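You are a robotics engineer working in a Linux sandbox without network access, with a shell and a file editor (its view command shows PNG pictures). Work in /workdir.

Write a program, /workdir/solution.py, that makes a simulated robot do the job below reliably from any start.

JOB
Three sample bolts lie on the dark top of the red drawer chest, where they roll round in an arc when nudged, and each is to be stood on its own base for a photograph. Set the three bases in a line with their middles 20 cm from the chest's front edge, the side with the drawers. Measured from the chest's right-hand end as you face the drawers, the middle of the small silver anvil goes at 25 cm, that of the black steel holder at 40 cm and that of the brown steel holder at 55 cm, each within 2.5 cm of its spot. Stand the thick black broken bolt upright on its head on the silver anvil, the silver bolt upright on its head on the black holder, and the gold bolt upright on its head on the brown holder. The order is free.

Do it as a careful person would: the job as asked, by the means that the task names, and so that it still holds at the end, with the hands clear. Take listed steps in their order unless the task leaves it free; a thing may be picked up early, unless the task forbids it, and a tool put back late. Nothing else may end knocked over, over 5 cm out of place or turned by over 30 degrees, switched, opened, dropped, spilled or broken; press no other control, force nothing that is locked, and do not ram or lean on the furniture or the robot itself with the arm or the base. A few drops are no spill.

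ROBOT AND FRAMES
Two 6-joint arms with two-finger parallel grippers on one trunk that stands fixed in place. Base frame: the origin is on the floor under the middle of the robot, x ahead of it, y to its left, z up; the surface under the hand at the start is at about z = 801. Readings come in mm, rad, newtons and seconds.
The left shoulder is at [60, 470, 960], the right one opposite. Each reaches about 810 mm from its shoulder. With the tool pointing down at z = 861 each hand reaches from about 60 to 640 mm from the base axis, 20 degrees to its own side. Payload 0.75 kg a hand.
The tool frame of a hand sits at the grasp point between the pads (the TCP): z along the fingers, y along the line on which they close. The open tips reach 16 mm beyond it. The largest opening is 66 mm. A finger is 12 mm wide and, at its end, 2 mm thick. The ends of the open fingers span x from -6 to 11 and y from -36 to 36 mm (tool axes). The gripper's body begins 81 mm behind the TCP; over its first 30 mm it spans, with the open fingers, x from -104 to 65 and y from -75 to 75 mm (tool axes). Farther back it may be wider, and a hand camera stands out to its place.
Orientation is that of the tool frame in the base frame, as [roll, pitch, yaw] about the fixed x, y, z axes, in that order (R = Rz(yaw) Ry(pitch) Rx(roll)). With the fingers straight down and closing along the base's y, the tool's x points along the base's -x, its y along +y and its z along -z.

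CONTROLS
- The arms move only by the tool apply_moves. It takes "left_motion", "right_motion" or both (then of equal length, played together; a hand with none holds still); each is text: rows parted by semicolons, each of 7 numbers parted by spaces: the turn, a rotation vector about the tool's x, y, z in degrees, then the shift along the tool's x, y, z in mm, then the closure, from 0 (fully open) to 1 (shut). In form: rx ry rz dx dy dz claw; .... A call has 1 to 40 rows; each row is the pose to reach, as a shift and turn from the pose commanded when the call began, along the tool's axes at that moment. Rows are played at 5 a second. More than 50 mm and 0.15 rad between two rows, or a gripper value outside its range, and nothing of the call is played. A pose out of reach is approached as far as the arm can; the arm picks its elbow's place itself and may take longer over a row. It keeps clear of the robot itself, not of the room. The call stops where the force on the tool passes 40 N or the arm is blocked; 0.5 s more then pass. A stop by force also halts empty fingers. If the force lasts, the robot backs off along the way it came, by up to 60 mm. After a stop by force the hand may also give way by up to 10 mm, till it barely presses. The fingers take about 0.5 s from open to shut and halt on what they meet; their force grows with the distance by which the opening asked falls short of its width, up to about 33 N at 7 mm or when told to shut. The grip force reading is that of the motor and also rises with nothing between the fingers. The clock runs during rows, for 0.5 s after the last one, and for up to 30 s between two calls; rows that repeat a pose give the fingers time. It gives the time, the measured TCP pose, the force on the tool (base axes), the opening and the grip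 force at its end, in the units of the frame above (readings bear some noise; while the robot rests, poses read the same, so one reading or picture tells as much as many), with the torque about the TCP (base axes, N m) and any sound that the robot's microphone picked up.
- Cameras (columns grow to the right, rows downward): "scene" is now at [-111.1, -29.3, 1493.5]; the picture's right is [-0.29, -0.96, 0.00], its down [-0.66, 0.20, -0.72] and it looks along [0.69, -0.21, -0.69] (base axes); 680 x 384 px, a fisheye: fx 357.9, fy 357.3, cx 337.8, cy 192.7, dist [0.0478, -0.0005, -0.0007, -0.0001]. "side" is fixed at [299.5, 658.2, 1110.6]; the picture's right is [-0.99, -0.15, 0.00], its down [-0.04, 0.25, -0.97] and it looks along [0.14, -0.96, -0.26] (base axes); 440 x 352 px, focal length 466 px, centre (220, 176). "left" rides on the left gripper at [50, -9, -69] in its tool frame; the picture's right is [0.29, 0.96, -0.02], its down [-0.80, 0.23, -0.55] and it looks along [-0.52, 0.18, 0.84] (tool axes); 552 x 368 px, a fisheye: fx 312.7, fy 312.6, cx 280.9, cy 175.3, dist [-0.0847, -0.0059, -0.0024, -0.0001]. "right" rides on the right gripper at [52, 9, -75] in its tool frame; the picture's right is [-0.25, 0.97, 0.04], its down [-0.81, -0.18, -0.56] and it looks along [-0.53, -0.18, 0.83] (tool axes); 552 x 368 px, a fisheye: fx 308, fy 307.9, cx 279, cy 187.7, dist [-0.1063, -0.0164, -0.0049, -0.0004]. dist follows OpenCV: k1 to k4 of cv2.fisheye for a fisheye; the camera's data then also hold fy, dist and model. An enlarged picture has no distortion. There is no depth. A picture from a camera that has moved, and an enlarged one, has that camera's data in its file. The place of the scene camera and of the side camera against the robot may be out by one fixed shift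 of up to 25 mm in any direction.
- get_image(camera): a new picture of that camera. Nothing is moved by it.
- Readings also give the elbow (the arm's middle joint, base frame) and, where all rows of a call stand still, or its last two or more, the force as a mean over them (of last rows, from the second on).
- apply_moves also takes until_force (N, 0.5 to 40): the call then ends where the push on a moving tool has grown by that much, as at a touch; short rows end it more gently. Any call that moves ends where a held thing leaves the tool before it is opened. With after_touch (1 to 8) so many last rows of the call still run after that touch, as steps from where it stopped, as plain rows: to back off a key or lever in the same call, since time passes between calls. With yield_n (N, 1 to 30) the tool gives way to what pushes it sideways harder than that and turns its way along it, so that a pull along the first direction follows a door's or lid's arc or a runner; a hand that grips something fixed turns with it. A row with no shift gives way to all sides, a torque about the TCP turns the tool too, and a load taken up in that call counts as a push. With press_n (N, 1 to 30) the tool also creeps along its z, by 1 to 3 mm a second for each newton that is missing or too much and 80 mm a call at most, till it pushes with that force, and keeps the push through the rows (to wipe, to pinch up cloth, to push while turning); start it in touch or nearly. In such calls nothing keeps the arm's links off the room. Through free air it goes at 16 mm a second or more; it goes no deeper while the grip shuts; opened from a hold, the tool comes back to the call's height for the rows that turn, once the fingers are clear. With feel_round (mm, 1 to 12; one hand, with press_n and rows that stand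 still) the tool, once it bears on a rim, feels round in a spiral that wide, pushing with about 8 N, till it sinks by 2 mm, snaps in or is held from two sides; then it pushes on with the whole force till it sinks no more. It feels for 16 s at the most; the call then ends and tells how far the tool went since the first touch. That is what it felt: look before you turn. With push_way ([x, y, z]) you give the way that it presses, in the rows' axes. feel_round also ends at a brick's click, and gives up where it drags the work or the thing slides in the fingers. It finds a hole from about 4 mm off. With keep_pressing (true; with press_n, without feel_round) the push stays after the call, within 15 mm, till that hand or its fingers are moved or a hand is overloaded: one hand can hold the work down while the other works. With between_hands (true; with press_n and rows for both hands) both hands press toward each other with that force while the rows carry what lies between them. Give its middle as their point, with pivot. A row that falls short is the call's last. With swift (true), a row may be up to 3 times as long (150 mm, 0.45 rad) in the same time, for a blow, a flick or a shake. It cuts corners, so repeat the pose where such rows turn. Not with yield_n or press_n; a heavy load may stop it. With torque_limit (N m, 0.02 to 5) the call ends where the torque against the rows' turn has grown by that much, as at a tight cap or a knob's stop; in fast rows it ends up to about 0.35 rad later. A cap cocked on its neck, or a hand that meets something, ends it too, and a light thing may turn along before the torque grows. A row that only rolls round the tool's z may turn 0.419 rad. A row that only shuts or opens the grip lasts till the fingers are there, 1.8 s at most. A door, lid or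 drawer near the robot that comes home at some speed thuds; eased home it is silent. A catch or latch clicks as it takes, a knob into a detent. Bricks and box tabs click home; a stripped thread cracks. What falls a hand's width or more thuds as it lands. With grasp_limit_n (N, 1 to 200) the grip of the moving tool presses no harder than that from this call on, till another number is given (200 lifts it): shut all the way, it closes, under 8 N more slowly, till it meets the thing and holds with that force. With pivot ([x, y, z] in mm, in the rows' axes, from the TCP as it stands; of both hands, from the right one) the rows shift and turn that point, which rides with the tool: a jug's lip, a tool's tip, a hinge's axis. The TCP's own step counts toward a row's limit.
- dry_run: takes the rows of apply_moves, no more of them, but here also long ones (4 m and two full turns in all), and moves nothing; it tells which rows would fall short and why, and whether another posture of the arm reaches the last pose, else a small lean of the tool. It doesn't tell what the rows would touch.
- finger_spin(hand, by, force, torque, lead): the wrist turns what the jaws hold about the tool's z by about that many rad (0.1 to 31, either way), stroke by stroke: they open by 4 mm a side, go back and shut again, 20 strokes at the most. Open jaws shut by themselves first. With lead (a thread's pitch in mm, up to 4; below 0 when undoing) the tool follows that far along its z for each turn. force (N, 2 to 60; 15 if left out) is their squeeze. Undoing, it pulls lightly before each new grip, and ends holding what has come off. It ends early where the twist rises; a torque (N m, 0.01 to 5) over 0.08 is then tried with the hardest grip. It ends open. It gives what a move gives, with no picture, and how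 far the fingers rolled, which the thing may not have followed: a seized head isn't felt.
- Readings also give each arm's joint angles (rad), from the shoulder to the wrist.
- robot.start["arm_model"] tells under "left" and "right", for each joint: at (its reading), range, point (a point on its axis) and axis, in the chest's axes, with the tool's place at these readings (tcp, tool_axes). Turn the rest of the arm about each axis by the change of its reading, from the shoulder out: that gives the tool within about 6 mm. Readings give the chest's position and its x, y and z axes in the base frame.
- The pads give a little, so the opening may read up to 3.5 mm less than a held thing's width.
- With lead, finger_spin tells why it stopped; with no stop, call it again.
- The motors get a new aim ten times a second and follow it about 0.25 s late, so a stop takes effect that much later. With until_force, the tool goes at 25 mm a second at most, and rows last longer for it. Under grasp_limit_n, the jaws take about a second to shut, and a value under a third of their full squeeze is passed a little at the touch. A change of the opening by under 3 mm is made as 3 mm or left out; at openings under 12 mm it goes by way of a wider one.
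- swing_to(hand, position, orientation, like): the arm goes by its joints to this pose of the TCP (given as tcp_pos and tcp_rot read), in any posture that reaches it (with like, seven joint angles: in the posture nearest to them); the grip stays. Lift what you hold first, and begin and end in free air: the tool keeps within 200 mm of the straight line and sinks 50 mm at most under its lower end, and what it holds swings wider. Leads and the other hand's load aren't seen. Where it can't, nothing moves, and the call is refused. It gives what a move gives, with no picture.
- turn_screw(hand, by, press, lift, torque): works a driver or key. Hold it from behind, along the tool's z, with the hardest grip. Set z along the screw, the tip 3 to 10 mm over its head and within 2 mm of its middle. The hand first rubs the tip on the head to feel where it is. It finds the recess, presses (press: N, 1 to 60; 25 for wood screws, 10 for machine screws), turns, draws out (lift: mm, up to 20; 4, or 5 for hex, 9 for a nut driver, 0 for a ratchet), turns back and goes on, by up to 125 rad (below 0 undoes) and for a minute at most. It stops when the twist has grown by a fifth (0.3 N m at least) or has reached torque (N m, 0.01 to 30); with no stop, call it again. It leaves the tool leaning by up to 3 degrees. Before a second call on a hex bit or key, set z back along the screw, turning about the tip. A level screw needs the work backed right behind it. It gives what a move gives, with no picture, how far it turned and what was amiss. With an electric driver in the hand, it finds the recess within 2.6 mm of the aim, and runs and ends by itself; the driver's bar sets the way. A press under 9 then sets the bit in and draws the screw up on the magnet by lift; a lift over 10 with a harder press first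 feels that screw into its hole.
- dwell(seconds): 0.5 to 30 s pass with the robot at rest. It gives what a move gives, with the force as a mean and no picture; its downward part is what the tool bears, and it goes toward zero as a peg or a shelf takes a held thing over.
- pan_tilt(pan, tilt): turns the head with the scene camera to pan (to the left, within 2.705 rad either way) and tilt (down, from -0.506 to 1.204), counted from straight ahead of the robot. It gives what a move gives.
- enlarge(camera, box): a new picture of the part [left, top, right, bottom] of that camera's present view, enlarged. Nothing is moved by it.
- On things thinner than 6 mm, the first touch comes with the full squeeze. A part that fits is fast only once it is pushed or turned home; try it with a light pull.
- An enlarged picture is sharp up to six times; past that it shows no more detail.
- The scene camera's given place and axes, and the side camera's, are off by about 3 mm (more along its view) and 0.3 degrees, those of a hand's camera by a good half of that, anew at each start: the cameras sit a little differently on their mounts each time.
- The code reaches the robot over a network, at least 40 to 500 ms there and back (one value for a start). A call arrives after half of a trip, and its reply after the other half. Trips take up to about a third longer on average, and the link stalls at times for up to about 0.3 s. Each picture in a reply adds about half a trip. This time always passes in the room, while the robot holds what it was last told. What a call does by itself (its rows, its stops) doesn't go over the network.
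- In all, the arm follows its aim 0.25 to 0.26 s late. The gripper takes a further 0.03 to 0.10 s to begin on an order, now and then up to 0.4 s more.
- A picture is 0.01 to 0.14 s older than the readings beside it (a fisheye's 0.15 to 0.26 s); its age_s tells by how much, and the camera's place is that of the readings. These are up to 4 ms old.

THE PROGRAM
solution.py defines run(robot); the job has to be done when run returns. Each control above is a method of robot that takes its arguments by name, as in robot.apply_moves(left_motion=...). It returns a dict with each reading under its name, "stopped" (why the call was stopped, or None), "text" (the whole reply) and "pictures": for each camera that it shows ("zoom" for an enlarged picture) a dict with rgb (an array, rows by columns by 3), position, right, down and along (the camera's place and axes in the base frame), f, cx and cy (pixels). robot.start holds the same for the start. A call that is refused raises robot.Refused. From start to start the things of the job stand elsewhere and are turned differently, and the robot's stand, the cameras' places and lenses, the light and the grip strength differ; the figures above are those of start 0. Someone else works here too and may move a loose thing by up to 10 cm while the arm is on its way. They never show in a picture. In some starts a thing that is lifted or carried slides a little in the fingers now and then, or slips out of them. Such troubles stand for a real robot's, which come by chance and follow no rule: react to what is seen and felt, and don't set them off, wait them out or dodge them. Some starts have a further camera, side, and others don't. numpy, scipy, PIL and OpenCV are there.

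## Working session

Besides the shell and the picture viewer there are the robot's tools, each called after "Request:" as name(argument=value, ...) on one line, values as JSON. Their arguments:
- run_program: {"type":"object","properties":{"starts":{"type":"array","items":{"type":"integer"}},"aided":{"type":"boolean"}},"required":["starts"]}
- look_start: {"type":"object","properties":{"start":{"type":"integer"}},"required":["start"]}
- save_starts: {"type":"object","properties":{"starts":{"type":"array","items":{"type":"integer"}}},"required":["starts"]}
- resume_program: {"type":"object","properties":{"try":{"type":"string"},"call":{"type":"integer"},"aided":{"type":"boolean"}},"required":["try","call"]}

Start 0 reads:
t: 0.0
left_tcp_pos: [286.3, 47.0, 1046.5]
left_tcp_rot: [3.128, -0.005, 3.14]
left_ft_force: [-0.4, 0.4, 0.5]
left_moment: [-0.07, 0.02, 0.04]
left_width: 66.0
left_finger_force: 0.0
left_joint angles: [1.08, 0.457, 0.0, 0.969, -0.002, 1.731, 1.079]
left_elbow: [148.1, 305.9, 1203.1]
right_tcp_pos: [426.5, -278.7, 1031.7]
right_tcp_rot: [-3.135, -0.009, -3.14]
right_ft_force: [0.4, -0.1, -0.7]
right_moment: [0.02, 0.05, 0.0]
right_width: 66.0
right_finger_force: 0.1
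right_joint angles: [0.482, 0.192, 0.0, 1.417, -0.002, 1.543, 0.48]
right_elbow: [162.1, -416.0, 1243.1]
chest position: [-0.0, 0.1, 960.1]
chest axes: [[1.0, -0.0004, 0.0], [0.0004, 1.0, 0.0], [0.0, 0.0, 1.0]]
head pan, tilt: [-0.297, 0.764]
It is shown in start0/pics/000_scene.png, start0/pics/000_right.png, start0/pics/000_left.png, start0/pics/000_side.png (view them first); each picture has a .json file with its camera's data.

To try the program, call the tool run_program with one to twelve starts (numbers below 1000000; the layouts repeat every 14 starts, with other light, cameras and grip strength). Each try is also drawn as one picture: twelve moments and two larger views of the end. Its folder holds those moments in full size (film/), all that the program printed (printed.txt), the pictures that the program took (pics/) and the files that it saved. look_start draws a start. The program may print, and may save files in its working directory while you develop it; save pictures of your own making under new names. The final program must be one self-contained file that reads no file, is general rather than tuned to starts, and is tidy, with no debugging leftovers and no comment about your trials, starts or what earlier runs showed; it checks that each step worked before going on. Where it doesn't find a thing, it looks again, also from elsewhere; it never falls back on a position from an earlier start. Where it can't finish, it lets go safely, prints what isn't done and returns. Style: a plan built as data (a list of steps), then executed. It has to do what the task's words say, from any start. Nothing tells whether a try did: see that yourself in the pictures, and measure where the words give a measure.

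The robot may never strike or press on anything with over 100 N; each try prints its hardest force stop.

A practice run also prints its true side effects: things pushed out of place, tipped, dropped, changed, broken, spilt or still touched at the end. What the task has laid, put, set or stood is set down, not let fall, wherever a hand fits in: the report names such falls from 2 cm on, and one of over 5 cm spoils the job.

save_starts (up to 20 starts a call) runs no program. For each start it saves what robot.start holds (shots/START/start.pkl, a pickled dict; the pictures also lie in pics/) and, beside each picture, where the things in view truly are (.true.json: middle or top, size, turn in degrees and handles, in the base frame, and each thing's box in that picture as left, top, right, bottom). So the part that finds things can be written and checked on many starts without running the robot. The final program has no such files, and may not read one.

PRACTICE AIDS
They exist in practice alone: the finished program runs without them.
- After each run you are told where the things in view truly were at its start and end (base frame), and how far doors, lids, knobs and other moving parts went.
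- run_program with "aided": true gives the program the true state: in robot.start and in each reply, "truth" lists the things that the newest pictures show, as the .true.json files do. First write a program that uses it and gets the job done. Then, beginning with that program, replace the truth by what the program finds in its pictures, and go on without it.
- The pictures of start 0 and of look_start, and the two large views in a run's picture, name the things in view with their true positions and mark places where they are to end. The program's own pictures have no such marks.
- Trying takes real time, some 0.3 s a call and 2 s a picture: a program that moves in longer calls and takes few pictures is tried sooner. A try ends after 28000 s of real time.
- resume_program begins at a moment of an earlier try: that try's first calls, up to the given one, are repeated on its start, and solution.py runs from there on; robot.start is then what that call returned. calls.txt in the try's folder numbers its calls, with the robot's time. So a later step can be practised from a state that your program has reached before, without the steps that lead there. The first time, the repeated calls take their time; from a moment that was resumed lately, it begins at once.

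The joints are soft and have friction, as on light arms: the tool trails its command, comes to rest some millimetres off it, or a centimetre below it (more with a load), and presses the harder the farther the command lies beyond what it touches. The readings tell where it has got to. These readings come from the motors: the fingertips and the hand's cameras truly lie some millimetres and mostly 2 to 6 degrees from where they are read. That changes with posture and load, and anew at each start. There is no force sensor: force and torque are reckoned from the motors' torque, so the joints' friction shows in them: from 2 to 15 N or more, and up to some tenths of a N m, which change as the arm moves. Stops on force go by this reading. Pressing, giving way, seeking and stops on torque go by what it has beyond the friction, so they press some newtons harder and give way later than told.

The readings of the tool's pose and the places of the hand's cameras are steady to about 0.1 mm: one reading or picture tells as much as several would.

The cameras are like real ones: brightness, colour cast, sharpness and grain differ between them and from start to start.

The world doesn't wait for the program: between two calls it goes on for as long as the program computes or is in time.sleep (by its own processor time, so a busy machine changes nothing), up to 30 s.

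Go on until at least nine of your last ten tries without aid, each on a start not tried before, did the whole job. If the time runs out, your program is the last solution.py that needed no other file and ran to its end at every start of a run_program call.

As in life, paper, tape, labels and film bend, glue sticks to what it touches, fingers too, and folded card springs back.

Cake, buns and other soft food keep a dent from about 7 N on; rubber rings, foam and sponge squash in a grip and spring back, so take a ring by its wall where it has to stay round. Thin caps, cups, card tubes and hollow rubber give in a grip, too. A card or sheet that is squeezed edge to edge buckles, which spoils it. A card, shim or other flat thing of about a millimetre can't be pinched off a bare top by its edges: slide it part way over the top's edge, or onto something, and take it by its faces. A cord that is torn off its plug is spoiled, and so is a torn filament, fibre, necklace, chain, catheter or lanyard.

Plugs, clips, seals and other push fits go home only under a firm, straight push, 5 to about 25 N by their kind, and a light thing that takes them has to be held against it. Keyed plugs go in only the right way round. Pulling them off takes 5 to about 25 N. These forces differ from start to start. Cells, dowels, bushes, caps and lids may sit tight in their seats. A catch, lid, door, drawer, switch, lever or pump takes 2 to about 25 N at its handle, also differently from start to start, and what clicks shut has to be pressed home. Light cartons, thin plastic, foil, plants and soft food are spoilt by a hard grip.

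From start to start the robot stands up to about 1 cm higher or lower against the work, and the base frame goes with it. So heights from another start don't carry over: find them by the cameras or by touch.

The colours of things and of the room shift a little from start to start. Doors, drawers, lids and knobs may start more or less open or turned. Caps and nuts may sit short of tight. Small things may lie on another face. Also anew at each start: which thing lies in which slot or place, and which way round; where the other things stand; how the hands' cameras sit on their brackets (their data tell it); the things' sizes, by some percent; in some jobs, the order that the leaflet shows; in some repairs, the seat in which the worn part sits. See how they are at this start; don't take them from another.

```bash
cd /workdir; ls -laR . | head -50; for f in start0/pics/*.json; do echo $f; cat $f; echo; done; nproc; python3 -c "import cv2, scipy, numpy; print(cv2.__version__, scipy.__version__, numpy.__version__)"; pip list 2>/dev/null
```

```text
.:
total 16
drwxr-xr-x  4 agent agent 4096 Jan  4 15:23 .
drwxr-xr-x 22 root  root  4096 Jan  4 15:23 ..
drwxr-xr-x  2 agent agent 4096 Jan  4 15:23 pics
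drwxr-xr-x  3 agent agent 4096 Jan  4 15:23 start0

./pics:
total 8
drwxr-xr-x 2 agent agent 4096 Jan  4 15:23 .
drwxr-xr-x 4 agent agent 4096 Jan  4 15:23 ..

./start0:
total 12
drwxr-xr-x 3 agent agent 4096 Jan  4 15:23 .
drwxr-xr-x 4 agent agent 4096 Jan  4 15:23 ..
drwxr-xr-x 2 agent agent 4096 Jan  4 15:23 pics

./start0/pics:
total 1260
drwxr-xr-x 2 agent agent   4096 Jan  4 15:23 .
drwxr-xr-x 3 agent agent   4096 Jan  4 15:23 ..
-rw-r--r-- 1 agent agent    271 Jan  1  1970 000_left.json
-rw-r--r-- 1 agent agent 296915 Jan  1  1970 000_left.png
-rw-r--r-- 1 agent agent    277 Jan  1  1970 000_right.json
-rw-r--r-- 1 agent agent 257850 Jan  1  1970 000_right.png
-rw-r--r-- 1 agent agent    275 Jan  1  1970 000_scene.json
-rw-r--r-- 1 agent agent 431980 Jan  1  1970 000_scene.png
-rw-r--r-- 1 agent agent    197 Jan  1  1970 000_side.json
-rw-r--r-- 1 agent agent 273118 Jan  1  1970 000_side.png
start0/pics/000_left.json
{"position": [237.1, 36.5, 1116.1], "right": [-0.2846, 0.9579, 0.0376], "down": [0.8078, 0.2185, 0.5475], "along": [0.5162, 0.1863, -0.836], "f": 312.7, "cx": 280.9, "cy": 175.3, "fy": 312.6, "dist": [-0.0847, -0.0059, -0.0024, -0.0001], "model": "fisheye", "age_s": 0.2}
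start0/pics/000_right.json
{"position": [375.2, -268.6, 1105.8], "right": [0.2486, 0.9671, -0.0539], "down": [0.8151, -0.1789, 0.551], "along": [0.5232, -0.1809, -0.8328], "f": 308.0, "cx": 279.0, "cy": 187.7, "fy": 307.9, "dist": [-0.1063, -0.0164, -0.0049, -0.0004], "model": "fisheye", "age_s": 0.188}
start0/pics/000_scene.json
{"position": [-111.1, -29.3, 1493.5], "right": [-0.2932, -0.956, 0.0], "down": [-0.6612, 0.2028, -0.7223], "along": [0.6905, -0.2118, -0.6916], "f": 357.9, "cx": 337.8, "cy": 192.7, "fy": 357.3, "dist": [0.0478, -0.0005, -0.0007, -0.0001], "model": "fisheye", "age_s": 0.244}
start0/pics/000_side.json
{"position": [299.5, 658.2, 1110.6], "right": [-0.9889, -0.1487, 0.0], "down": [-0.0382, 0.2539, -0.9665], "along": [0.1437, -0.9557, -0.2567], "f": 466.5, "cx": 220.0, "cy": 176.0, "age_s": 0.018}
2
4.12.0 1.16.1 2.3.5
```

View /workdir/start0/pics/000_scene.png

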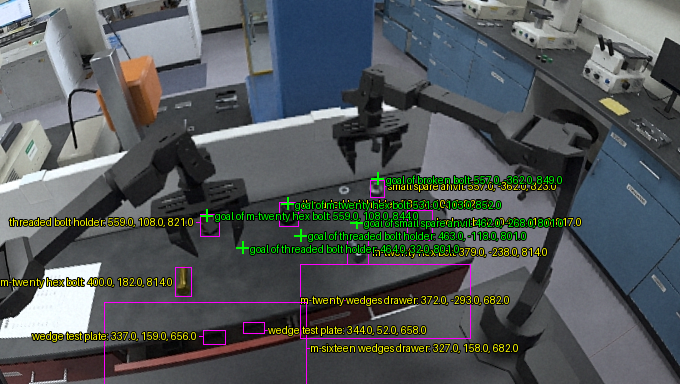

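View /workdir/start0/pics/000_right.png

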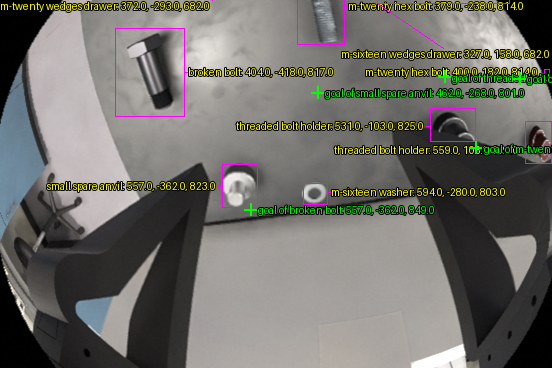

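View /workdir/start0/pics/000_left.png

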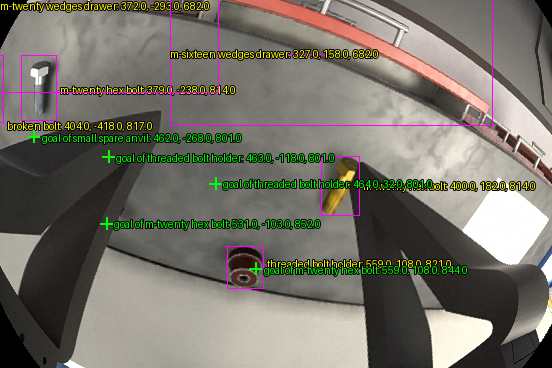

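View /workdir/start0/pics/000_side.png

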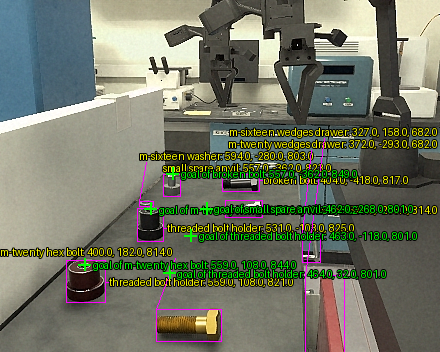

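Request:
save_starts(starts=[0,1,2,3,4,5,6,7,8,9,10,11,12,13,14,15,16,17,18,19])

```text
shots/0: start.pkl, pics/000_scene.true.json, pics/000_right.true.json, pics/000_left.true.json, pics/000_side.true.json
shots/1: start.pkl, pics/000_scene.true.json, pics/000_right.true.json, pics/000_left.true.json, pics/000_side.true.json
shots/2: start.pkl, pics/000_scene.true.json, pics/000_right.true.json, pics/000_left.true.json, pics/000_side.true.json
shots/3: start.pkl, pics/000_scene.true.json, pics/000_right.true.json, pics/000_left.true.json, pics/000_side.true.json
shots/4: start.pkl, pics/000_scene.true.json, pics/000_right.true.json, pics/000_left.true.json, pics/000_side.true.json
shots/5: start.pkl, pics/000_scene.true.json, pics/000_right.true.json, pics/000_left.true.json, pics/000_side.true.json
shots/6: start.pkl, pics/000_scene.true.json, pics/000_right.true.json, pics/000_left.true.json, pics/000_side.true.json
shots/7: start.pkl, pics/000_scene.true.json, pics/000_right.true.json, pics/000_left.true.json, pics/000_side.true.json
shots/8: start.pkl, pics/000_scene.true.json, pics/000_right.true.json, pics/000_left.true.json, pics/000_side.true.json
shots/9: start.pkl, pics/000_scene.true.json, pics/000_right.true.json, pics/000_left.true.json, pics/000_side.true.json
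shots/10: start.pkl, pics/000_scene.true.json, pics/000_right.true.json, pics/000_left.true.json, pics/000_side.true.json
shots/11: start.pkl, pics/000_scene.true.json, pics/000_right.true.json, pics/000_left.true.json, pics/000_side.true.json
shots/12: start.pkl, pics/000_scene.true.json, pics/000_right.true.json, pics/000_left.true.json, pics/000_side.true.json
shots/13: start.pkl, pics/000_scene.true.json, pics/000_right.true.json, pics/000_left.true.json, pics/000_side.true.json
shots/14: start.pkl, pics/000_scene.true.json, pics/000_right.true.json, pics/000_left.true.json, pics/000_side.true.json
shots/15: start.pkl, pics/000_scene.true.json, pics/000_right.true.json, pics/000_left.true.json, pics/000_side.true.json
shots/16: start.pkl, pics/000_scene.true.json, pics/000_right.true.json, pics/000_left.true.json, pics/000_side.true.json
shots/17: start.pkl, pics/000_scene.true.json, pics/000_right.true.json, pics/000_left.true.json, pics/000_side.true.json
shots/18: start.pkl, pics/000_scene.true.json, pics/000_right.true.json, pics/000_left.true.json, pics/000_side.true.json
shots/19: start.pkl, pics/000_scene.true.json, pics/000_right.true.json, pics/000_left.true.json, pics/000_side.true.json
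```

```bash
cd /workdir; ls shots/0 shots/0/pics; cat shots/0/pics/000_scene.true.json; python3 -c "
import pickle
d=pickle.load(open('shots/0/start.pkl','rb'))
for k,v in d.items():
    if k=='pictures':
        for c,p in v.items(): print(c,{a:(b if a!='rgb' else b.shape) for a,b in p.items()})
    else: print(k,':',v)
"
```

```text
shots/0:
pics
start.pkl

shots/0/pics:
000_left.json
000_left.png
000_left.true.json
000_right.json
000_right.png
000_right.true.json
000_scene.json
000_scene.png
000_scene.true.json
000_side.json
000_side.png
000_side.true.json
{"time_s": 0.0, "things": [{"name": "threaded bolt holder", "centre": [531.0, -103.0, 825.0], "size": [46.0, 46.0, 48.0], "yaw": 28.0, "tilt": 0, "foot_top_z": [801.0, 849.0], "box": [279, 202, 298, 226]}, {"name": "fixture chest top", "top": [435.0, 382.0, 801.0], "size": [1720.0, 280.0], "yaw": -90.0}, {"name": "m-twenty hex bolt", "centre": [379.0, -238.0, 814.0], "size": [35.0, 30.0, 72.0], "yaw": -90.0, "tilt": 95, "foot_top_z": [796.0, 832.0], "box": [347, 236, 368, 264]}, {"name": "small spare anvil", "centre": [557.0, -362.0, 823.0], "size": [39.0, 39.0, 44.0], "yaw": 145.0, "tilt": 0, "foot_top_z": [801.0, 846.0], "box": [370, 180, 384, 197]}, {"name": "broken bolt", "centre": [404.0, -418.0, 817.0], "size": [42.0, 36.0, 85.0], "yaw": -90.0, "tilt": 95, "foot_top_z": [795.0, 839.0], "box": [407, 210, 432, 240]}, {"name": "threaded bolt holder", "centre": [559.0, 108.0, 821.0], "size": [50.0, 50.0, 40.0], "yaw": -151.0, "tilt": 0, "foot_top_z": [801.0, 841.0], "box": [200, 214, 219, 236]}, {"name": "m-twenty hex bolt", "centre": [400.0, 182.0, 814.0], "size": [35.0, 30.0, 72.0], "yaw": -90.0, "tilt": 95, "foot_top_z": [796.0, 832.0], "box": [175, 267, 191, 296]}, {"name": "m-sixteen washer", "centre": [594.0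, -280.0, 803.0], "size": [30.0, 30.0, 3.0], "yaw": -88.0, "tilt": 0, "foot_top_z": [801.0, 804.0]}, {"name": "m-twenty wedges drawer", "centre": [372.0, -293.0, 682.0], "handles": [[228.0, -292.0, 718.0]], "moves": "slides", "axis": [-1.0, 0.0, 0.0], "now": 0.0, "shut_open": [0.0, 240.0], "box": [300, 264, 470, 338]}, {"name": "m-sixteen wedges drawer", "centre": [327.0, 158.0, 682.0], "handles": [[183.0, 158.0, 718.0]], "moves": "slides", "axis": [-1.0, 0.0, 0.0], "now": 47.1, "shut_open": [0.0, 240.0], "box": [104, 302, 306, 396]}, {"name": "wedge test plate", "centre": [344.0, 52.0, 658.0], "size": [50.0, 50.0, 21.0], "yaw": -90.0, "tilt": 0, "foot_top_z": [647.0, 668.0], "box": [243, 322, 264, 333]}, {"name": "wedge test plate", "centre": [337.0, 159.0, 656.0], "size": [50.0, 50.0, 17.0], "yaw": -90.0, "tilt": 0, "foot_top_z": [647.0, 665.0], "box": [203, 330, 225, 344]}]}stopped : None
text : t: 0.0
left_tcp_pos: [286.3, 47.0, 1046.5]
left_tcp_rot: [3.128, -0.005, 3.14]
left_ft_force: [-0.4, 0.4, 0.5]
left_moment: [-0.07, 0.02, 0.04]
left_width: 66.0
left_finger_force: 0.0
left_joint angles: [1.08, 0.457, 0.0, 0.969, -0.002, 1.731, 1.079]
left_elbow: [148.1, 305.9, 1203.1]
right_tcp_pos: [426.5, -278.7, 1031.7]
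right_tcp_rot: [-3.135, -0.009, -3.14]
right_ft_force: [0.4, -0.1, -0.7]
right_moment: [0.02, 0.05, 0.0]
right_width: 66.0
right_finger_force: 0.1
right_joint angles: [0.482, 0.192, 0.0, 1.417, -0.002, 1.543, 0.48]
right_elbow: [162.1, -416.0, 1243.1]
chest position: [-0.0, 0.1, 960.1]
chest axes: [[1.0, -0.0004, 0.0], [0.0004, 1.0, 0.0], [0.0, 0.0, 1.0]]
head pan, tilt: [-0.297, 0.764]
t : 0.0
left_tcp_pos : [286.3, 47.0, 1046.5]
left_tcp_rot : [3.128, -0.005, 3.14]
left_ft_force : [-0.4, 0.4, 0.5]
left_moment : [-0.07, 0.02, 0.04]
left_width : 66.0
left_finger_force : 0.0
left_joint angles : [1.08, 0.457, 0.0, 0.969, -0.002, 1.731, 1.079]
left_elbow : [148.1, 305.9, 1203.1]
right_tcp_pos : [426.5, -278.7, 1031.7]
right_tcp_rot : [-3.135, -0.009, -3.14]
right_ft_force : [0.4, -0.1, -0.7]
right_moment : [0.02, 0.05, 0.0]
right_width : 66.0
right_finger_force : 0.1
right_joint angles : [0.482, 0.192, 0.0, 1.417, -0.002, 1.543, 0.48]
right_elbow : [162.1, -416.0, 1243.1]
chest position : [-0.0, 0.1, 960.1]
chest axes : [[1.0, -0.0004, 0.0], [0.0004, 1.0, 0.0], [0.0, 0.0, 1.0]]
head pan, tilt : [-0.297, 0.764]
scene {'position': array([-111.1,  -29.3, 1493.5]), 'right': array([-0.2932, -0.956 ,  0.    ]), 'down': array([-0.6612,  0.2028, -0.7223]), 'along': array([ 0.6905, -0.2118, -0.6916]), 'f': 357.9, 'cx': 337.8, 'cy': 192.7, 'fy': 357.3, 'dist': array([ 0.0478, -0.0005, -0.0007, -0.0001]), 'model': 'fisheye', 'age_s': 0.244, 'rgb': (384, 680, 3)}
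right {'position': array([ 375.2, -268.6, 1105.8]), 'right': array([ 0.2486,  0.9671, -0.0539]), 'down': array([ 0.8151, -0.1789,  0.551 ]), 'along': array([ 0.5232, -0.1809, -0.8328]), 'f': 308.0, 'cx': 279.0, 'cy': 187.7, 'fy': 307.9, 'dist': array([-0.1063, -0.0164, -0.0049, -0.0004]), 'model': 'fisheye', 'age_s': 0.188, 'rgb': (368, 552, 3)}
left {'position': array([ 237.1,   36.5, 1116.1]), 'right': array([-0.2846,  0.9579,  0.0376]), 'down': array([0.8078, 0.2185, 0.5475]), 'along': array([ 0.5162,  0.1863, -0.836 ]), 'f': 312.7, 'cx': 280.9, 'cy': 175.3, 'fy': 312.6, 'dist': array([-0.0847, -0.0059, -0.0024, -0.0001]), 'model': 'fisheye', 'age_s': 0.2, 'rgb': (368, 552, 3)}
side {'position': array([ 299.5,  658.2, 1110.6]), 'right': array([-0.9889, -0.1487,  0.    ]), 'down': array([-0.0382,  0.2539, -0.9665]), 'along': array([ 0.1437, -0.9557, -0.2567]), 'f': 466.5, 'cx': 220.0, 'cy': 176.0, 'age_s': 0.018, 'rgb': (352, 440, 3)}
arm_model : {'left': {'at': [1.07949, 0.45745, 0.0, 0.96831, -0.00105, 1.73154, 1.07792], 'range': [[-3.05433, 3.05433], [-1.81514, 1.22173], [0.0, 0.0], [0.03491, 3.10669], [-3.05433, 3.05433], [-1.8326, 2.19911], [-3.05433, 3.05433]], 'point': [[60.0, 470.0, -48.1], [60.0, 470.0, 0.0], [60.0, 470.0, 0.0], [147.7, 306.1, 242.9], [241.1, 131.6, 271.7], [287.8, 44.3, 286.2], [287.1, 45.8, 181.5]], 'axis': [[0.0, 0.0, -1.0], [0.8817, 0.4717, 0.0], [0.0, 0.0, 0.0], [0.8817, 0.4717, 0.0], [-0.4668, 0.8725, -0.1445], [0.8817, 0.4719, 0.001], [0.0066, -0.0144, 0.9999]], 'slides': [False, False, False, False, False, False, False], 'tcp': [286.5, 47.2, 86.5], 'tool_axes': [[-1.0, 0.0007, 0.0058], [0.0008, 0.9999, 0.0144], [-0.0058, 0.0144, -0.9999]]}, 'right': {'at': [0.48241, 0.19268, 0.0, 1.41686, -0.00122, 1.54339, 0.47997], 'range': [[-3.05433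, 3.05433], [-1.81514, 1.22173], [0.0, 0.0], [0.03491, 3.10669], [-3.05433, 3.05433], [-1.8326, 2.19911], [-3.05433, 3.05433]], 'point': [[60.0, -470.0, -48.0], [60.0, -470.0, 0.0], [60.0, -470.0, 0.0], [162.7, -416.2, 283.0], [339.7, -323.5, 275.3], [428.2, -277.2, 271.4], [427.2, -277.9, 166.7]], 'axis': [[0.0, 0.0, 1.0], [-0.4639, 0.8859, 0.0], [0.0, 0.0, 0.0], [-0.4639, 0.8859, 0.0], [0.8852, 0.4635, -0.0387], [-0.4639, 0.8859, -0.0012], [-0.0096, -0.0064, -0.9999]], 'slides': [False, False, False, False, False, False, False], 'tcp': [426.4, -278.5, 71.7], 'tool_axes': [[-1.0, -0.0016, 0.0088], [-0.0016, 1.0, -0.0064], [-0.0088, -0.0064, -0.9999]]}}
```

```bash
cd /workdir; cat > dump.py <<'E'
import json,glob,pickle,sys
for s in range(20):
    th={}
    for f in sorted(glob.glob(f'shots/{s}/pics/*.true.json')):
        for t in json.load(open(f))['things']:
            k=(t['name'],tuple(t.get('centre',t.get('top',[]))))
            th[k]=t
    d=pickle.load(open(f'shots/{s}/start.pkl','rb'))
    print('==',s,list(d['pictures']),d['left_tcp_pos'],d['right_tcp_pos'],d['head pan, tilt'],d['chest position'])
    for k in sorted(th):
        t=th[k]
        print('   ',{a:b for a,b in t.items() if a not in('box','axis','moves','shut_open')})
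E
python3 dump.py | cut -c1-190 | grep -v "wedge test" | sed "s/'//g; s/\.0//g; s/name: //; s/foot_top_z/z/" | head -190
```

```text
== 0 [scene, right, left, side] [286.3, 47, 1046.5] [426.5, -278.7, 1031.7] [-0.297, 0.764] [-0, 0.1, 960.1]
    {broken bolt, centre: [404, -418, 817], size: [42, 36, 85], yaw: -90, tilt: 95, z: [795, 839]}
    {fixture chest top, top: [435, 382, 801], size: [1720, 280], yaw: -90}
    {m-sixteen washer, centre: [594, -280, 803], size: [30, 30, 3], yaw: -88, tilt: 0, z: [801, 804]}
    {m-sixteen wedges drawer, centre: [327, 158, 682], handles: [[183, 158, 718]], now: 47.1}
    {m-twenty hex bolt, centre: [379, -238, 814], size: [35, 30, 72], yaw: -90, tilt: 95, z: [796, 832]}
    {m-twenty hex bolt, centre: [400, 182, 814], size: [35, 30, 72], yaw: -90, tilt: 95, z: [796, 832]}
    {m-twenty wedges drawer, centre: [372, -293, 682], handles: [[228, -292, 718]], now: 0}
    {small spare anvil, centre: [557, -362, 823], size: [39, 39, 44], yaw: 145, tilt: 0, z: [801, 846]}
    {threaded bolt holder, centre: [531, -103, 825], size: [46, 46, 48], yaw: 28, tilt: 0, z: [801, 849]}
    {threaded bolt holder, centre: [559, 108, 821], size: [50, 50, 40], yaw: -151, tilt: 0, z: [801, 841]}
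== 1 [scene, right, left, side] [344.5, 82, 1003.7] [324.9, -263.7, 1106.9] [-0.424, 0.916] [-0.1, -0, 959.9]
    {broken bolt, centre: [458, -431, 820], size: [42, 36, 85], yaw: -90, tilt: 95, z: [798, 842]}
    {fixture chest top, top: [481, 369, 805], size: [1720, 280], yaw: -90}
    {m-sixteen washer, centre: [634, -310, 806], size: [30, 30, 3], yaw: -113, tilt: 0, z: [805, 808]}
    {m-sixteen wedges drawer, centre: [378, 143, 686], handles: [[235, 142, 722]], now: 43.7}
    {m-twenty hex bolt, centre: [431, -251, 818], size: [35, 30, 72], yaw: -90, tilt: 95, z: [800, 836]}
    {m-twenty hex bolt, centre: [448, 169, 818], size: [35, 30, 72], yaw: -90, tilt: 95, z: [800, 836]}
    {m-twenty wedges drawer, centre: [425, -306, 686], handles: [[281, -307, 722]], now: 0}
    {small spare anvil, centre: [559, -418, 828], size: [41, 41, 46], yaw: 158, tilt: 0, z: [805, 851]}
    {threaded bolt holder, centre: [473, 2, 829], size: [47, 47, 49], yaw: -108, tilt: 0, z: [805, 854]}
    {threaded bolt holder, centre: [601, 161, 826], size: [51, 51, 41], yaw: 178, tilt: 0, z: [805, 846]}
== 2 [scene, right, left, side] [349.8, 55, 989.7] [360.8, -287.3, 1028.3] [-0.194, 0.592] [-0.1, 0.2, 959.9]
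    {broken bolt, centre: [415, -371, 808], size: [42, 36, 85], yaw: -87, tilt: 95, z: [786, 829]}
    {fixture chest top, top: [405, 429, 792], size: [1720, 280], yaw: -87}
    {m-sixteen washer, centre: [573, -233, 794], size: [30, 30, 3], yaw: -81, tilt: 0, z: [792, 795]}
    {m-sixteen wedges drawer, centre: [355, 201, 673], handles: [[212, 194, 709]], now: 0}
    {m-twenty hex bolt, centre: [381, -193, 805], size: [35, 30, 72], yaw: -87, tilt: 95, z: [787, 823]}
    {m-twenty hex bolt, centre: [381, 228, 805], size: [35, 30, 72], yaw: -87, tilt: 95, z: [787, 823]}
    {m-twenty wedges drawer, centre: [335, -250, 673], handles: [[192, -257, 709]], now: 41.5}
    {small spare anvil, centre: [513, -426, 816], size: [43, 43, 49], yaw: -7, tilt: 0, z: [792, 841]}
    {threaded bolt holder, centre: [437, 150, 813], size: [50, 50, 41], yaw: 91, tilt: 0, z: [792, 833]}
    {threaded bolt holder, centre: [555, -68, 816], size: [47, 47, 49], yaw: 81, tilt: 0, z: [792, 841]}
== 3 [scene, right, left, side] [398.6, 600, 996.7] [406.4, -395.9, 1085.7] [-0.298, 0.696] [-0, 0.1, 960]
    {broken bolt, centre: [387, -487, 825], size: [42, 36, 85], yaw: -96, tilt: 95, z: [803, 847]}
    {cloth tray, centre: [549, 954, 819], size: [300, 240, 20], yaw: -96, tilt: 0, z: [809, 829]}
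    {fixture chest top, top: [494, 306, 809], size: [1720, 280], yaw: -96}
    {impact record sheet, centre: [504, 506, 810], corners: [[633, 635, 810], [426, 670, 810], [376, 377, 810], [583, 342, 809]], top_z: 810, 
    {m-sixteen washer, centre: [584, -358, 811], size: [30, 30, 3], yaw: -73, tilt: 0, z: [809, 812]}
    {m-twelve wedges drawer, centre: [456, 536, 690], handles: [[314, 550, 726]], now: 0}
    {m-twenty hex bolt, centre: [379, -306, 822], size: [35, 30, 72], yaw: -96, tilt: 95, z: [804, 840]}
    {m-twenty hex bolt, centre: [441, 110, 822], size: [35, 30, 72], yaw: -96, tilt: 95, z: [804, 840]}
    {m-twenty wedges drawer, centre: [339, -357, 690], handles: [[196, -343, 726]], now: 27.8}
    {small spare anvil, centre: [491, -520, 831], size: [38, 38, 43], yaw: -135, tilt: 0, z: [809, 852]}
    {threaded bolt holder, centre: [456, -58, 834], size: [48, 48, 50], yaw: -67, tilt: 0, z: [809, 859]}
    {threaded bolt holder, centre: [556, 88, 830], size: [52, 52, 42], yaw: 143, tilt: 0, z: [809, 851]}
    {wiping rag, centre: [551, 951, 813], corners: [[651, 1048, 813], [472, 1073, 813], [444, 858, 813], [623, 833, 813]], top_z: 813, own_co
== 4 [scene, right, left, side] [353.2, 27.9, 999.7] [360.3, -303.5, 1117.8] [-0.367, 0.956] [-0, -0, 960]
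    {broken bolt, centre: [420, -447, 818], size: [42, 36, 85], yaw: -94, tilt: 95, z: [796, 840]}
    {fixture chest top, top: [500, 350, 803], size: [1720, 280], yaw: -94}
    {m-sixteen washer, centre: [543, -396, 804], size: [30, 30, 3], yaw: -83, tilt: 0, z: [803, 806]}
    {m-sixteen wedges drawer, centre: [425, 129, 684], handles: [[282, 139, 720]], now: 0}
    {m-twenty hex bolt, centre: [406, -265, 815], size: [35, 30, 72], yaw: -94, tilt: 95, z: [797, 834]}
    {m-twenty hex bolt, centre: [453, 152, 815], size: [35, 30, 72], yaw: -94, tilt: 95, z: [797, 834]}
    {m-twenty wedges drawer, centre: [395, -320, 684], handles: [[252, -310, 720]], now: 0}
    {small spare anvil, centre: [576, -516, 826], size: [41, 41, 47], yaw: 112, tilt: 0, z: [803, 849]}
    {threaded bolt holder, centre: [538, -70, 827], size: [47, 47, 49], yaw: -21, tilt: 0, z: [803, 851]}
    {threaded bolt holder, centre: [614, 75, 823], size: [51, 51, 41], yaw: -52, tilt: 0, z: [803, 843]}
== 5 [scene, right, left, side] [352.7, 30.8, 1003.9] [290.7, -202.8, 1135.9] [-0.415, 1.185] [-0, 0.1, 960]
    {broken bolt, centre: [444, -443, 822], size: [42, 36, 85], yaw: -90, tilt: 95, z: [800, 844]}
    {fixture chest top, top: [473, 357, 807], size: [1720, 280], yaw: -90}
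    {m-sixteen wedges drawer, centre: [412, 132, 688], handles: [[268, 132, 724]], now: 0}
    {m-twenty hex bolt, centre: [418, -263, 820], size: [35, 30, 72], yaw: -90, tilt: 95, z: [802, 838]}
    {m-twenty hex bolt, centre: [439, 157, 820], size: [35, 30, 72], yaw: -90, tilt: 95, z: [802, 838]}
    {small spare anvil, centre: [589, -497, 831], size: [43, 43, 49], yaw: 100, tilt: 0, z: [807, 856]}
    {threaded bolt holder, centre: [489, -75, 830], size: [45, 45, 47], yaw: -138, tilt: 0, z: [807, 854]}
    {threaded bolt holder, centre: [620, 154, 827], size: [49, 49, 39], yaw: 2, tilt: 0, z: [807, 846]}
== 6 [scene, right, left, side] [349, 58.2, 1013.4] [319.6, -270.1, 1065.1] [-0.258, 112] [-0.2, 0, 959.9]
    {broken bolt, centre: [403, -460, 810], size: [42, 36, 85], yaw: -92, tilt: 95, z: [788, 832]}
    {fixture chest top, top: [452, 339, 795], size: [1720, 280], yaw: -92}
    {m-sixteen washer, centre: [599, -343, 796], size: [30, 30, 3], yaw: -50, tilt: 0, z: [795, 798]}
    {m-sixteen wedges drawer, centre: [386, 116, 676], handles: [[242, 120, 712]], now: 0}
    {m-twenty hex bolt, centre: [381, -279, 807], size: [35, 30, 72], yaw: -92, tilt: 95, z: [789, 826]}
    {m-twenty hex bolt, centre: [413, 140, 807], size: [35, 30, 72], yaw: -92, tilt: 95, z: [789, 826]}
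    {m-twenty wedges drawer, centre: [373, -334, 676], handles: [[230, -330, 712]], now: 0}
    {small spare anvil, centre: [491, -478, 817], size: [40, 40, 45], yaw: 77, tilt: 0, z: [795, 840]}
    {threaded bolt holder, centre: [508, 126, 815], size: [50, 50, 40], yaw: -65, tilt: 0, z: [795, 835]}
    {threaded bolt holder, centre: [543, -84, 819], size: [46, 46, 48], yaw: -109, tilt: 0, z: [795, 842]}
== 7 [scene, right, left, side] [359.1, 675.3, 993.5] [338.3, -246.1, 1092] [0.182, 0.431] [0, -0.1, 960]
    {broken bolt, centre: [464, -376, 822], size: [42, 36, 85], yaw: -88, tilt: 95, z: [801, 844]}
    {cloth tray, centre: [419, 1073, 817], size: [300, 240, 20], yaw: -88, tilt: 0, z: [807, 827]}
    {fixture chest top, top: [457, 424, 807], size: [1720, 280], yaw: -88}
    {impact record sheet, centre: [438, 624, 807], corners: [[547, 769, 807], [338, 775, 808], [330, 478, 807], [539, 472, 807]], top_z: 808, 
    {m-sixteen washer, centre: [592, -325, 809], size: [30, 30, 3], yaw: -120, tilt: 0, z: [807, 810]}
    {m-twelve holders drawer, centre: [339, 644, 550], handles: [[196, 638, 586]], now: 47.8}
    {m-twelve wedges drawer, centre: [387, 646, 688], handles: [[244, 640, 724]], now: 0}
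    {m-twenty hex bolt, centre: [430, -197, 820], size: [35, 30, 72], yaw: -88, tilt: 95, z: [802, 838]}
    {m-twenty hex bolt, centre: [432, 223, 820], size: [35, 30, 72], yaw: -88, tilt: 95, z: [802, 838]}
    {m-twenty wedges drawer, centre: [426, -253, 688], handles: [[282, -259, 724]], now: 0}
    {small spare anvil, centre: [557, -426, 830], size: [41, 41, 46], yaw: -149, tilt: 0, z: [807, 853]}
    {threaded bolt holder, centre: [549, 206, 827], size: [49, 49, 40], yaw: -86, tilt: 0, z: [807, 847]}
    {threaded bolt holder, centre: [578, 54, 831], size: [45, 45, 47], yaw: 120, tilt: 0, z: [807, 854]}
    {wiping rag, centre: [421, 1071, 811], corners: [[506, 1181, 811], [326, 1180, 811], [329, 964, 811], [510, 964, 811]], top_z: 811, own_c
== 8 [scene, right, left, side] [345.6, 74.5, 995.9] [333.8, -304.9, 1077.4] [-066, 0.431] [-0, -0.1, 959.9]
    {broken bolt, centre: [401, -437, 815], size: [42, 36, 85], yaw: -90, tilt: 95, z: [793, 837]}
    {fixture chest top, top: [433, 363, 799], size: [1720, 280], yaw: -90}
    {m-sixteen washer, centre: [554, -294, 801], size: [30, 30, 3], yaw: -53, tilt: 0, z: [799, 802]}
    {m-sixteen wedges drawer, centre: [334, 138, 680], handles: [[190, 139, 716]], now: 37.3}
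    {m-twenty hex bolt, centre: [376, -257, 812], size: [35, 30, 72], yaw: -90, tilt: 95, z: [794, 830]}
    {m-twenty hex bolt, centre: [398, 163, 812], size: [35, 30, 72], yaw: -90, tilt: 95, z: [794, 830]}
    {m-twenty wedges drawer, centre: [369, -312, 680], handles: [[225, -311, 716]], now: 0}
    {small spare anvil, centre: [568, -449, 823], size: [42, 42, 47], yaw: -60, tilt: 0, z: [799, 846]}
    {threaded bolt holder, centre: [433, -21, 822], size: [44, 44, 46], yaw: -113, tilt: 0, z: [799, 846]}
    {threaded bolt holder, centre: [532, 109, 819], size: [48, 48, 39], yaw: 145, tilt: 0, z: [799, 838]}
== 9 [scene, right, left, side] [379.9, 174.1, 990.7] [304.3, -182, 1084.7] [-0.358, 0.904] [-0.1, -0.1, 960.1]
    {broken bolt, centre: [476, -367, 811], size: [42, 36, 85], yaw: -86, tilt: 95, z: [789, 833]}
    {fixture chest top, top: [445, 433, 796], size: [1720, 280], yaw: -86}
    {m-sixteen washer, centre: [641, -210, 797], size: [30, 30, 3], yaw: -59, tilt: 0, z: [796, 799]}
    {m-sixteen wedges drawer, centre: [363, 202, 677], handles: [[220, 191, 713]], now: 38.3}
    {m-twenty hex bolt, centre: [426, 231, 809], size: [35, 30, 72], yaw: -86, tilt: 95, z: [791, 827]}
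    {m-twenty hex bolt, centre: [437, -189, 809], size: [35, 30, 72], yaw: -86, tilt: 95, z: [791, 827]}
    {m-twenty wedges drawer, centre: [434, -244, 677], handles: [[291, -255, 713]], now: 0}
    {small spare anvil, centre: [526, -279, 817], size: [37, 37, 42], yaw: 120, tilt: 0, z: [796, 838]}
    {threaded bolt holder, centre: [559, -19, 820], size: [47, 47, 49], yaw: -144, tilt: 0, z: [796, 845]}
    {threaded bolt holder, centre: [567, 243, 816], size: [51, 51, 41], yaw: -141, tilt: 0, z: [796, 837]}
== 10 [scene, right, left, side] [362.6, 669.4, 986.6] [311.8, -169, 1096.5] [-0.586, 1.201] [0.1, 0, 960.1]
    {broken bolt, centre: [473, -400, 815], size: [42, 36, 85], yaw: -84, tilt: 95, z: [793, 836]}
    {cloth tray, centre: [332, 1043, 809], size: [300, 240, 20], yaw: -84, tilt: 0, z: [799, 819]}
    {fixture chest top, top: [413, 398, 799], size: [1720, 280], yaw: -84}
    {impact record sheet, centre: [381, 596, 800], corners: [[480, 749, 800], [271, 740, 800], [282, 444, 800], [492, 452, 799]], top_z: 800, 
    {m-twelve wedges drawer, centre: [329, 616, 680], handles: [[186, 600, 716]], now: 0}
    {m-twenty hex bolt, centre: [401, 196, 812], size: [35, 30, 72], yaw: -84, tilt: 95, z: [794, 830]}
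    {m-twenty hex bolt, centre: [428, -224, 812], size: [35, 30, 72], yaw: -84, tilt: 95, z: [794, 830]}
    {m-twenty wedges drawer, centre: [396, -282, 680], handles: [[253, -298, 716]], now: 31.4}
    {small spare anvil, centre: [564, -303, 821], size: [39, 39, 44], yaw: -56, tilt: 0, z: [799, 843]}
    {threaded bolt holder, centre: [473, 121, 820], size: [51, 51, 41], yaw: 87, tilt: 0, z: [799, 840]}
    {threaded bolt holder, centre: [592, 34, 824], size: [47, 47, 49], yaw: -105, tilt: 0, z: [799, 848]}
    {wiping rag, centre: [334, 1041, 803], corners: [[412, 1157, 803], [232, 1144, 803], [250, 928, 803], [430, 941, 803]], top_z: 803, own_c
== 11 [scene, right, left, side] [369.6, 658.9, 985.4] [345.3, -235.2, 1067.6] [-0.501, 119] [-0.1, -0.1, 960]
    {broken bolt, centre: [404, -416, 817], size: [42, 36, 85], yaw: -93, tilt: 95, z: [795, 839]}
    {fixture chest top, top: [473, 381, 802], size: [1720, 280], yaw: -93}
    {impact record sheet, centre: [474, 582, 802], corners: [[596, 716, 802], [388, 742, 802], [351, 447, 802], [560, 422, 802]], top_z: 803, 
    {m-sixteen washer, centre: [607, -305, 803], size: [30, 30, 3], yaw: -62, tilt: 0, z: [802, 805]}
    {m-twelve wedges drawer, centre: [391, 611, 683], handles: [[247, 619, 719]], now: 34.2}
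    {m-twenty hex bolt, centre: [387, -235, 814], size: [35, 30, 72], yaw: -93, tilt: 95, z: [796, 833]}
    {m-twenty hex bolt, centre: [429, 184, 814], size: [35, 30, 72], yaw: -93, tilt: 95, z: [796, 833]}
    {m-twenty wedges drawer, centre: [345, -288, 683], handles: [[201, -280, 719]], now: 33}
    {small spare anvil, centre: [479, -351, 823], size: [37, 37, 42], yaw: -69, tilt: 0, z: [802, 844]}
    {threaded bolt holder, centre: [575, 165, 822], size: [50, 50, 40], yaw: -129, tilt: 0, z: [802, 842]}
    {threaded bolt holder, centre: [577, -3, 826], size: [46, 46, 48], yaw: -165, tilt: 0, z: [802, 850]}
    {wiping rag, centre: [499, 1029, 805], corners: [[594, 1130, 806], [415, 1147, 806], [397, 931, 806], [577, 914, 806]], top_z: 806, own_c
== 12 [scene, right, left, side] [341.3, 94.4, 1029.2] [374.7, -185.2, 988] [-024, 0.552] [-0, 0.1, 960]
    {broken bolt, centre: [433, -379, 807], size: [42, 36, 85], yaw: -89, tilt: 95, z: [785, 829]}
    {fixture chest top, top: [452, 421, 791], size: [1720, 280], yaw: -89}
    {m-sixteen washer, centre: [564, -226, 793], size: [30, 30, 3], yaw: -53, tilt: 0, z: [791, 794]}
    {m-sixteen wedges drawer, centre: [394, 195, 673], handles: [[250, 194, 708]], now: 0}
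    {m-twenty hex bolt, centre: [404, -199, 804], size: [35, 30, 72], yaw: -89, tilt: 95, z: [786, 822]}
    {m-twenty hex bolt, centre: [420, 221, 804], size: [35, 30, 72], yaw: -89, tilt: 95, z: [786, 822]}
    {m-twenty wedges drawer, centre: [369, -255, 673], handles: [[226, -256, 708]], now: 29.1}
    {small spare anvil, centre: [588, -357, 813], size: [38, 38, 43], yaw: -41, tilt: 0, z: [791, 834]}
    {threaded bolt holder, centre: [471, 15, 815], size: [44, 44, 46], yaw: 89, tilt: 0, z: [791, 838]}
    {threaded bolt holder, centre: [601, 196, 811], size: [48, 48, 39], yaw: 100, tilt: 0, z: [791, 830]}
== 13 [scene, right, left, side] [351.7, 37.1, 986.3] [344.7, -237.9, 1090.6] [-04, 1.129] [0.1, -0.2, 960.1]
    {broken bolt, centre: [383, -437, 805], size: [42, 36, 85], yaw: -93, tilt: 95, z: [784, 827]}
    {fixture chest top, top: [455, 361, 790], size: [1720, 280], yaw: -93}
    {m-sixteen washer, centre: [574, -302, 792], size: [30, 30, 3], yaw: -104, tilt: 0, z: [790, 793]}
    {m-sixteen wedges drawer, centre: [382, 139, 671], handles: [[239, 147, 707]], now: 0}
    {m-twenty hex bolt, centre: [367, -255, 803], size: [35, 30, 72], yaw: -93, tilt: 95, z: [785, 821]}
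    {m-twenty hex bolt, centre: [410, 163, 803], size: [35, 30, 72], yaw: -93, tilt: 95, z: [785, 821]}
    {m-twenty wedges drawer, centre: [357, -310, 671], handles: [[214, -302, 707]], now: 0}
    {small spare anvil, centre: [489, -359, 812], size: [38, 38, 43], yaw: -174, tilt: 0, z: [790, 833]}
    {threaded bolt holder, centre: [569, 127, 811], size: [51, 51, 41], yaw: -6, tilt: 0, z: [790, 831]}
    {threaded bolt holder, centre: [573, -60, 814], size: [47, 47, 49], yaw: 118, tilt: 0, z: [790, 839]}
== 14 [scene, right, left, side] [288.5, 36.3, 1073] [286.4, -209.1, 1121.5] [-084, 182] [0.1, -0, 959.9]
    {broken bolt, centre: [404, -418, 817], size: [42, 36, 85], yaw: -90, tilt: 95, z: [795, 839]}
    {fixture chest top, top: [435, 382, 801], size: [1720, 280], yaw: -90}
    {m-sixteen wedges drawer, centre: [327, 158, 682], handles: [[183, 158, 718]], now: 47.1}
    {m-twenty hex bolt, centre: [379, -238, 814], size: [35, 30, 72], yaw: -90, tilt: 95, z: [796, 832]}
    {m-twenty hex bolt, centre: [400, 182, 814], size: [35, 30, 72], yaw: -90, tilt: 95, z: [796, 832]}
    {small spare anvil, centre: [557, -362, 823], size: [39, 39, 44], yaw: 145, tilt: 0, z: [801, 846]}
    {threaded bolt holder, centre: [531, -103, 825], size: [46, 46, 48], yaw: 28, tilt: 0, z: [801, 849]}
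    {threaded bolt holder, centre: [559, 108, 821], size: [50, 50, 40], yaw: -151, tilt: 0, z: [801, 841]}
== 15 [scene, right, left, side] [351.1, 44.6, 1003.1] [352.1, -311.1, 1129] [-0.244, 0.953] [-0, -0, 960]
    {broken bolt, centre: [458, -431, 820], size: [42, 36, 85], yaw: -90, tilt: 95, z: [798, 842]}
    {fixture chest top, top: [481, 369, 805], size: [1720, 280], yaw: -90}
    {m-sixteen washer, centre: [634, -310, 806], size: [30, 30, 3], yaw: -113, tilt: 0, z: [805, 808]}
    {m-sixteen wedges drawer, centre: [378, 143, 686], handles: [[235, 142, 722]], now: 43.7}
    {m-twenty hex bolt, centre: [431, -251, 818], size: [35, 30, 72], yaw: -90, tilt: 95, z: [800, 836]}
    {m-twenty hex bolt, centre: [448, 169, 818], size: [35, 30, 72], yaw: -90, tilt: 95, z: [800, 836]}
    {m-twenty wedges drawer, centre: [425, -306, 686], handles: [[281, -307, 722]], now: 0}
    {small spare anvil, centre: [559, -418, 828], size: [41, 41, 46], yaw: 158, tilt: 0, z: [805, 851]}
    {threaded bolt holder, centre: [473, 2, 829], size: [47, 47, 49], yaw: -108, tilt: 0, z: [805, 854]}
    {threaded bolt holder, centre: [601, 161, 826], size: [51, 51, 41], yaw: 178, tilt: 0, z: [805, 846]}
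== 16 [scene, right, left, side] [382, 639, 1022.6] [331.6, -254.9, 1072.5] [-0.471, 191] [-0.1, 0.2, 960.1]
    {broken bolt, centre: [415, -372, 808], size: [42, 36, 85], yaw: -87, tilt: 95, z: [786, 829]}
    {fixture chest top, top: [405, 429, 792], size: [1720, 280], yaw: -87}
    {impact record sheet, centre: [385, 628, 793], corners: [[494, 774, 793], [284, 779, 793], [277, 482, 793], [487, 477, 792]], top_z: 793, 
    {m-sixteen washer, centre: [573, -233, 794], size: [30, 30, 3], yaw: -81, tilt: 0, z: [792, 795]}
    {m-twelve wedges drawer, centre: [290, 649, 673], handles: [[146, 642, 709]], now: 44.1}
    {m-twenty hex bolt, centre: [381, -193, 805], size: [35, 30, 72], yaw: -87, tilt: 95, z: [787, 823]}
```

```bash
cd /workdir; python3 -c "
from PIL import Image
ims=[Image.open(f'shots/{s}/pics/000_scene.png') for s in range(0,8)]
W,H=ims[0].size
o=Image.new('RGB',(W*2,H*4))
for i,m in enumerate(ims): o.paste(m,((i%2)*W,(i//2)*H))
o.save('m1.png')
"
```

```text
(no output)
```

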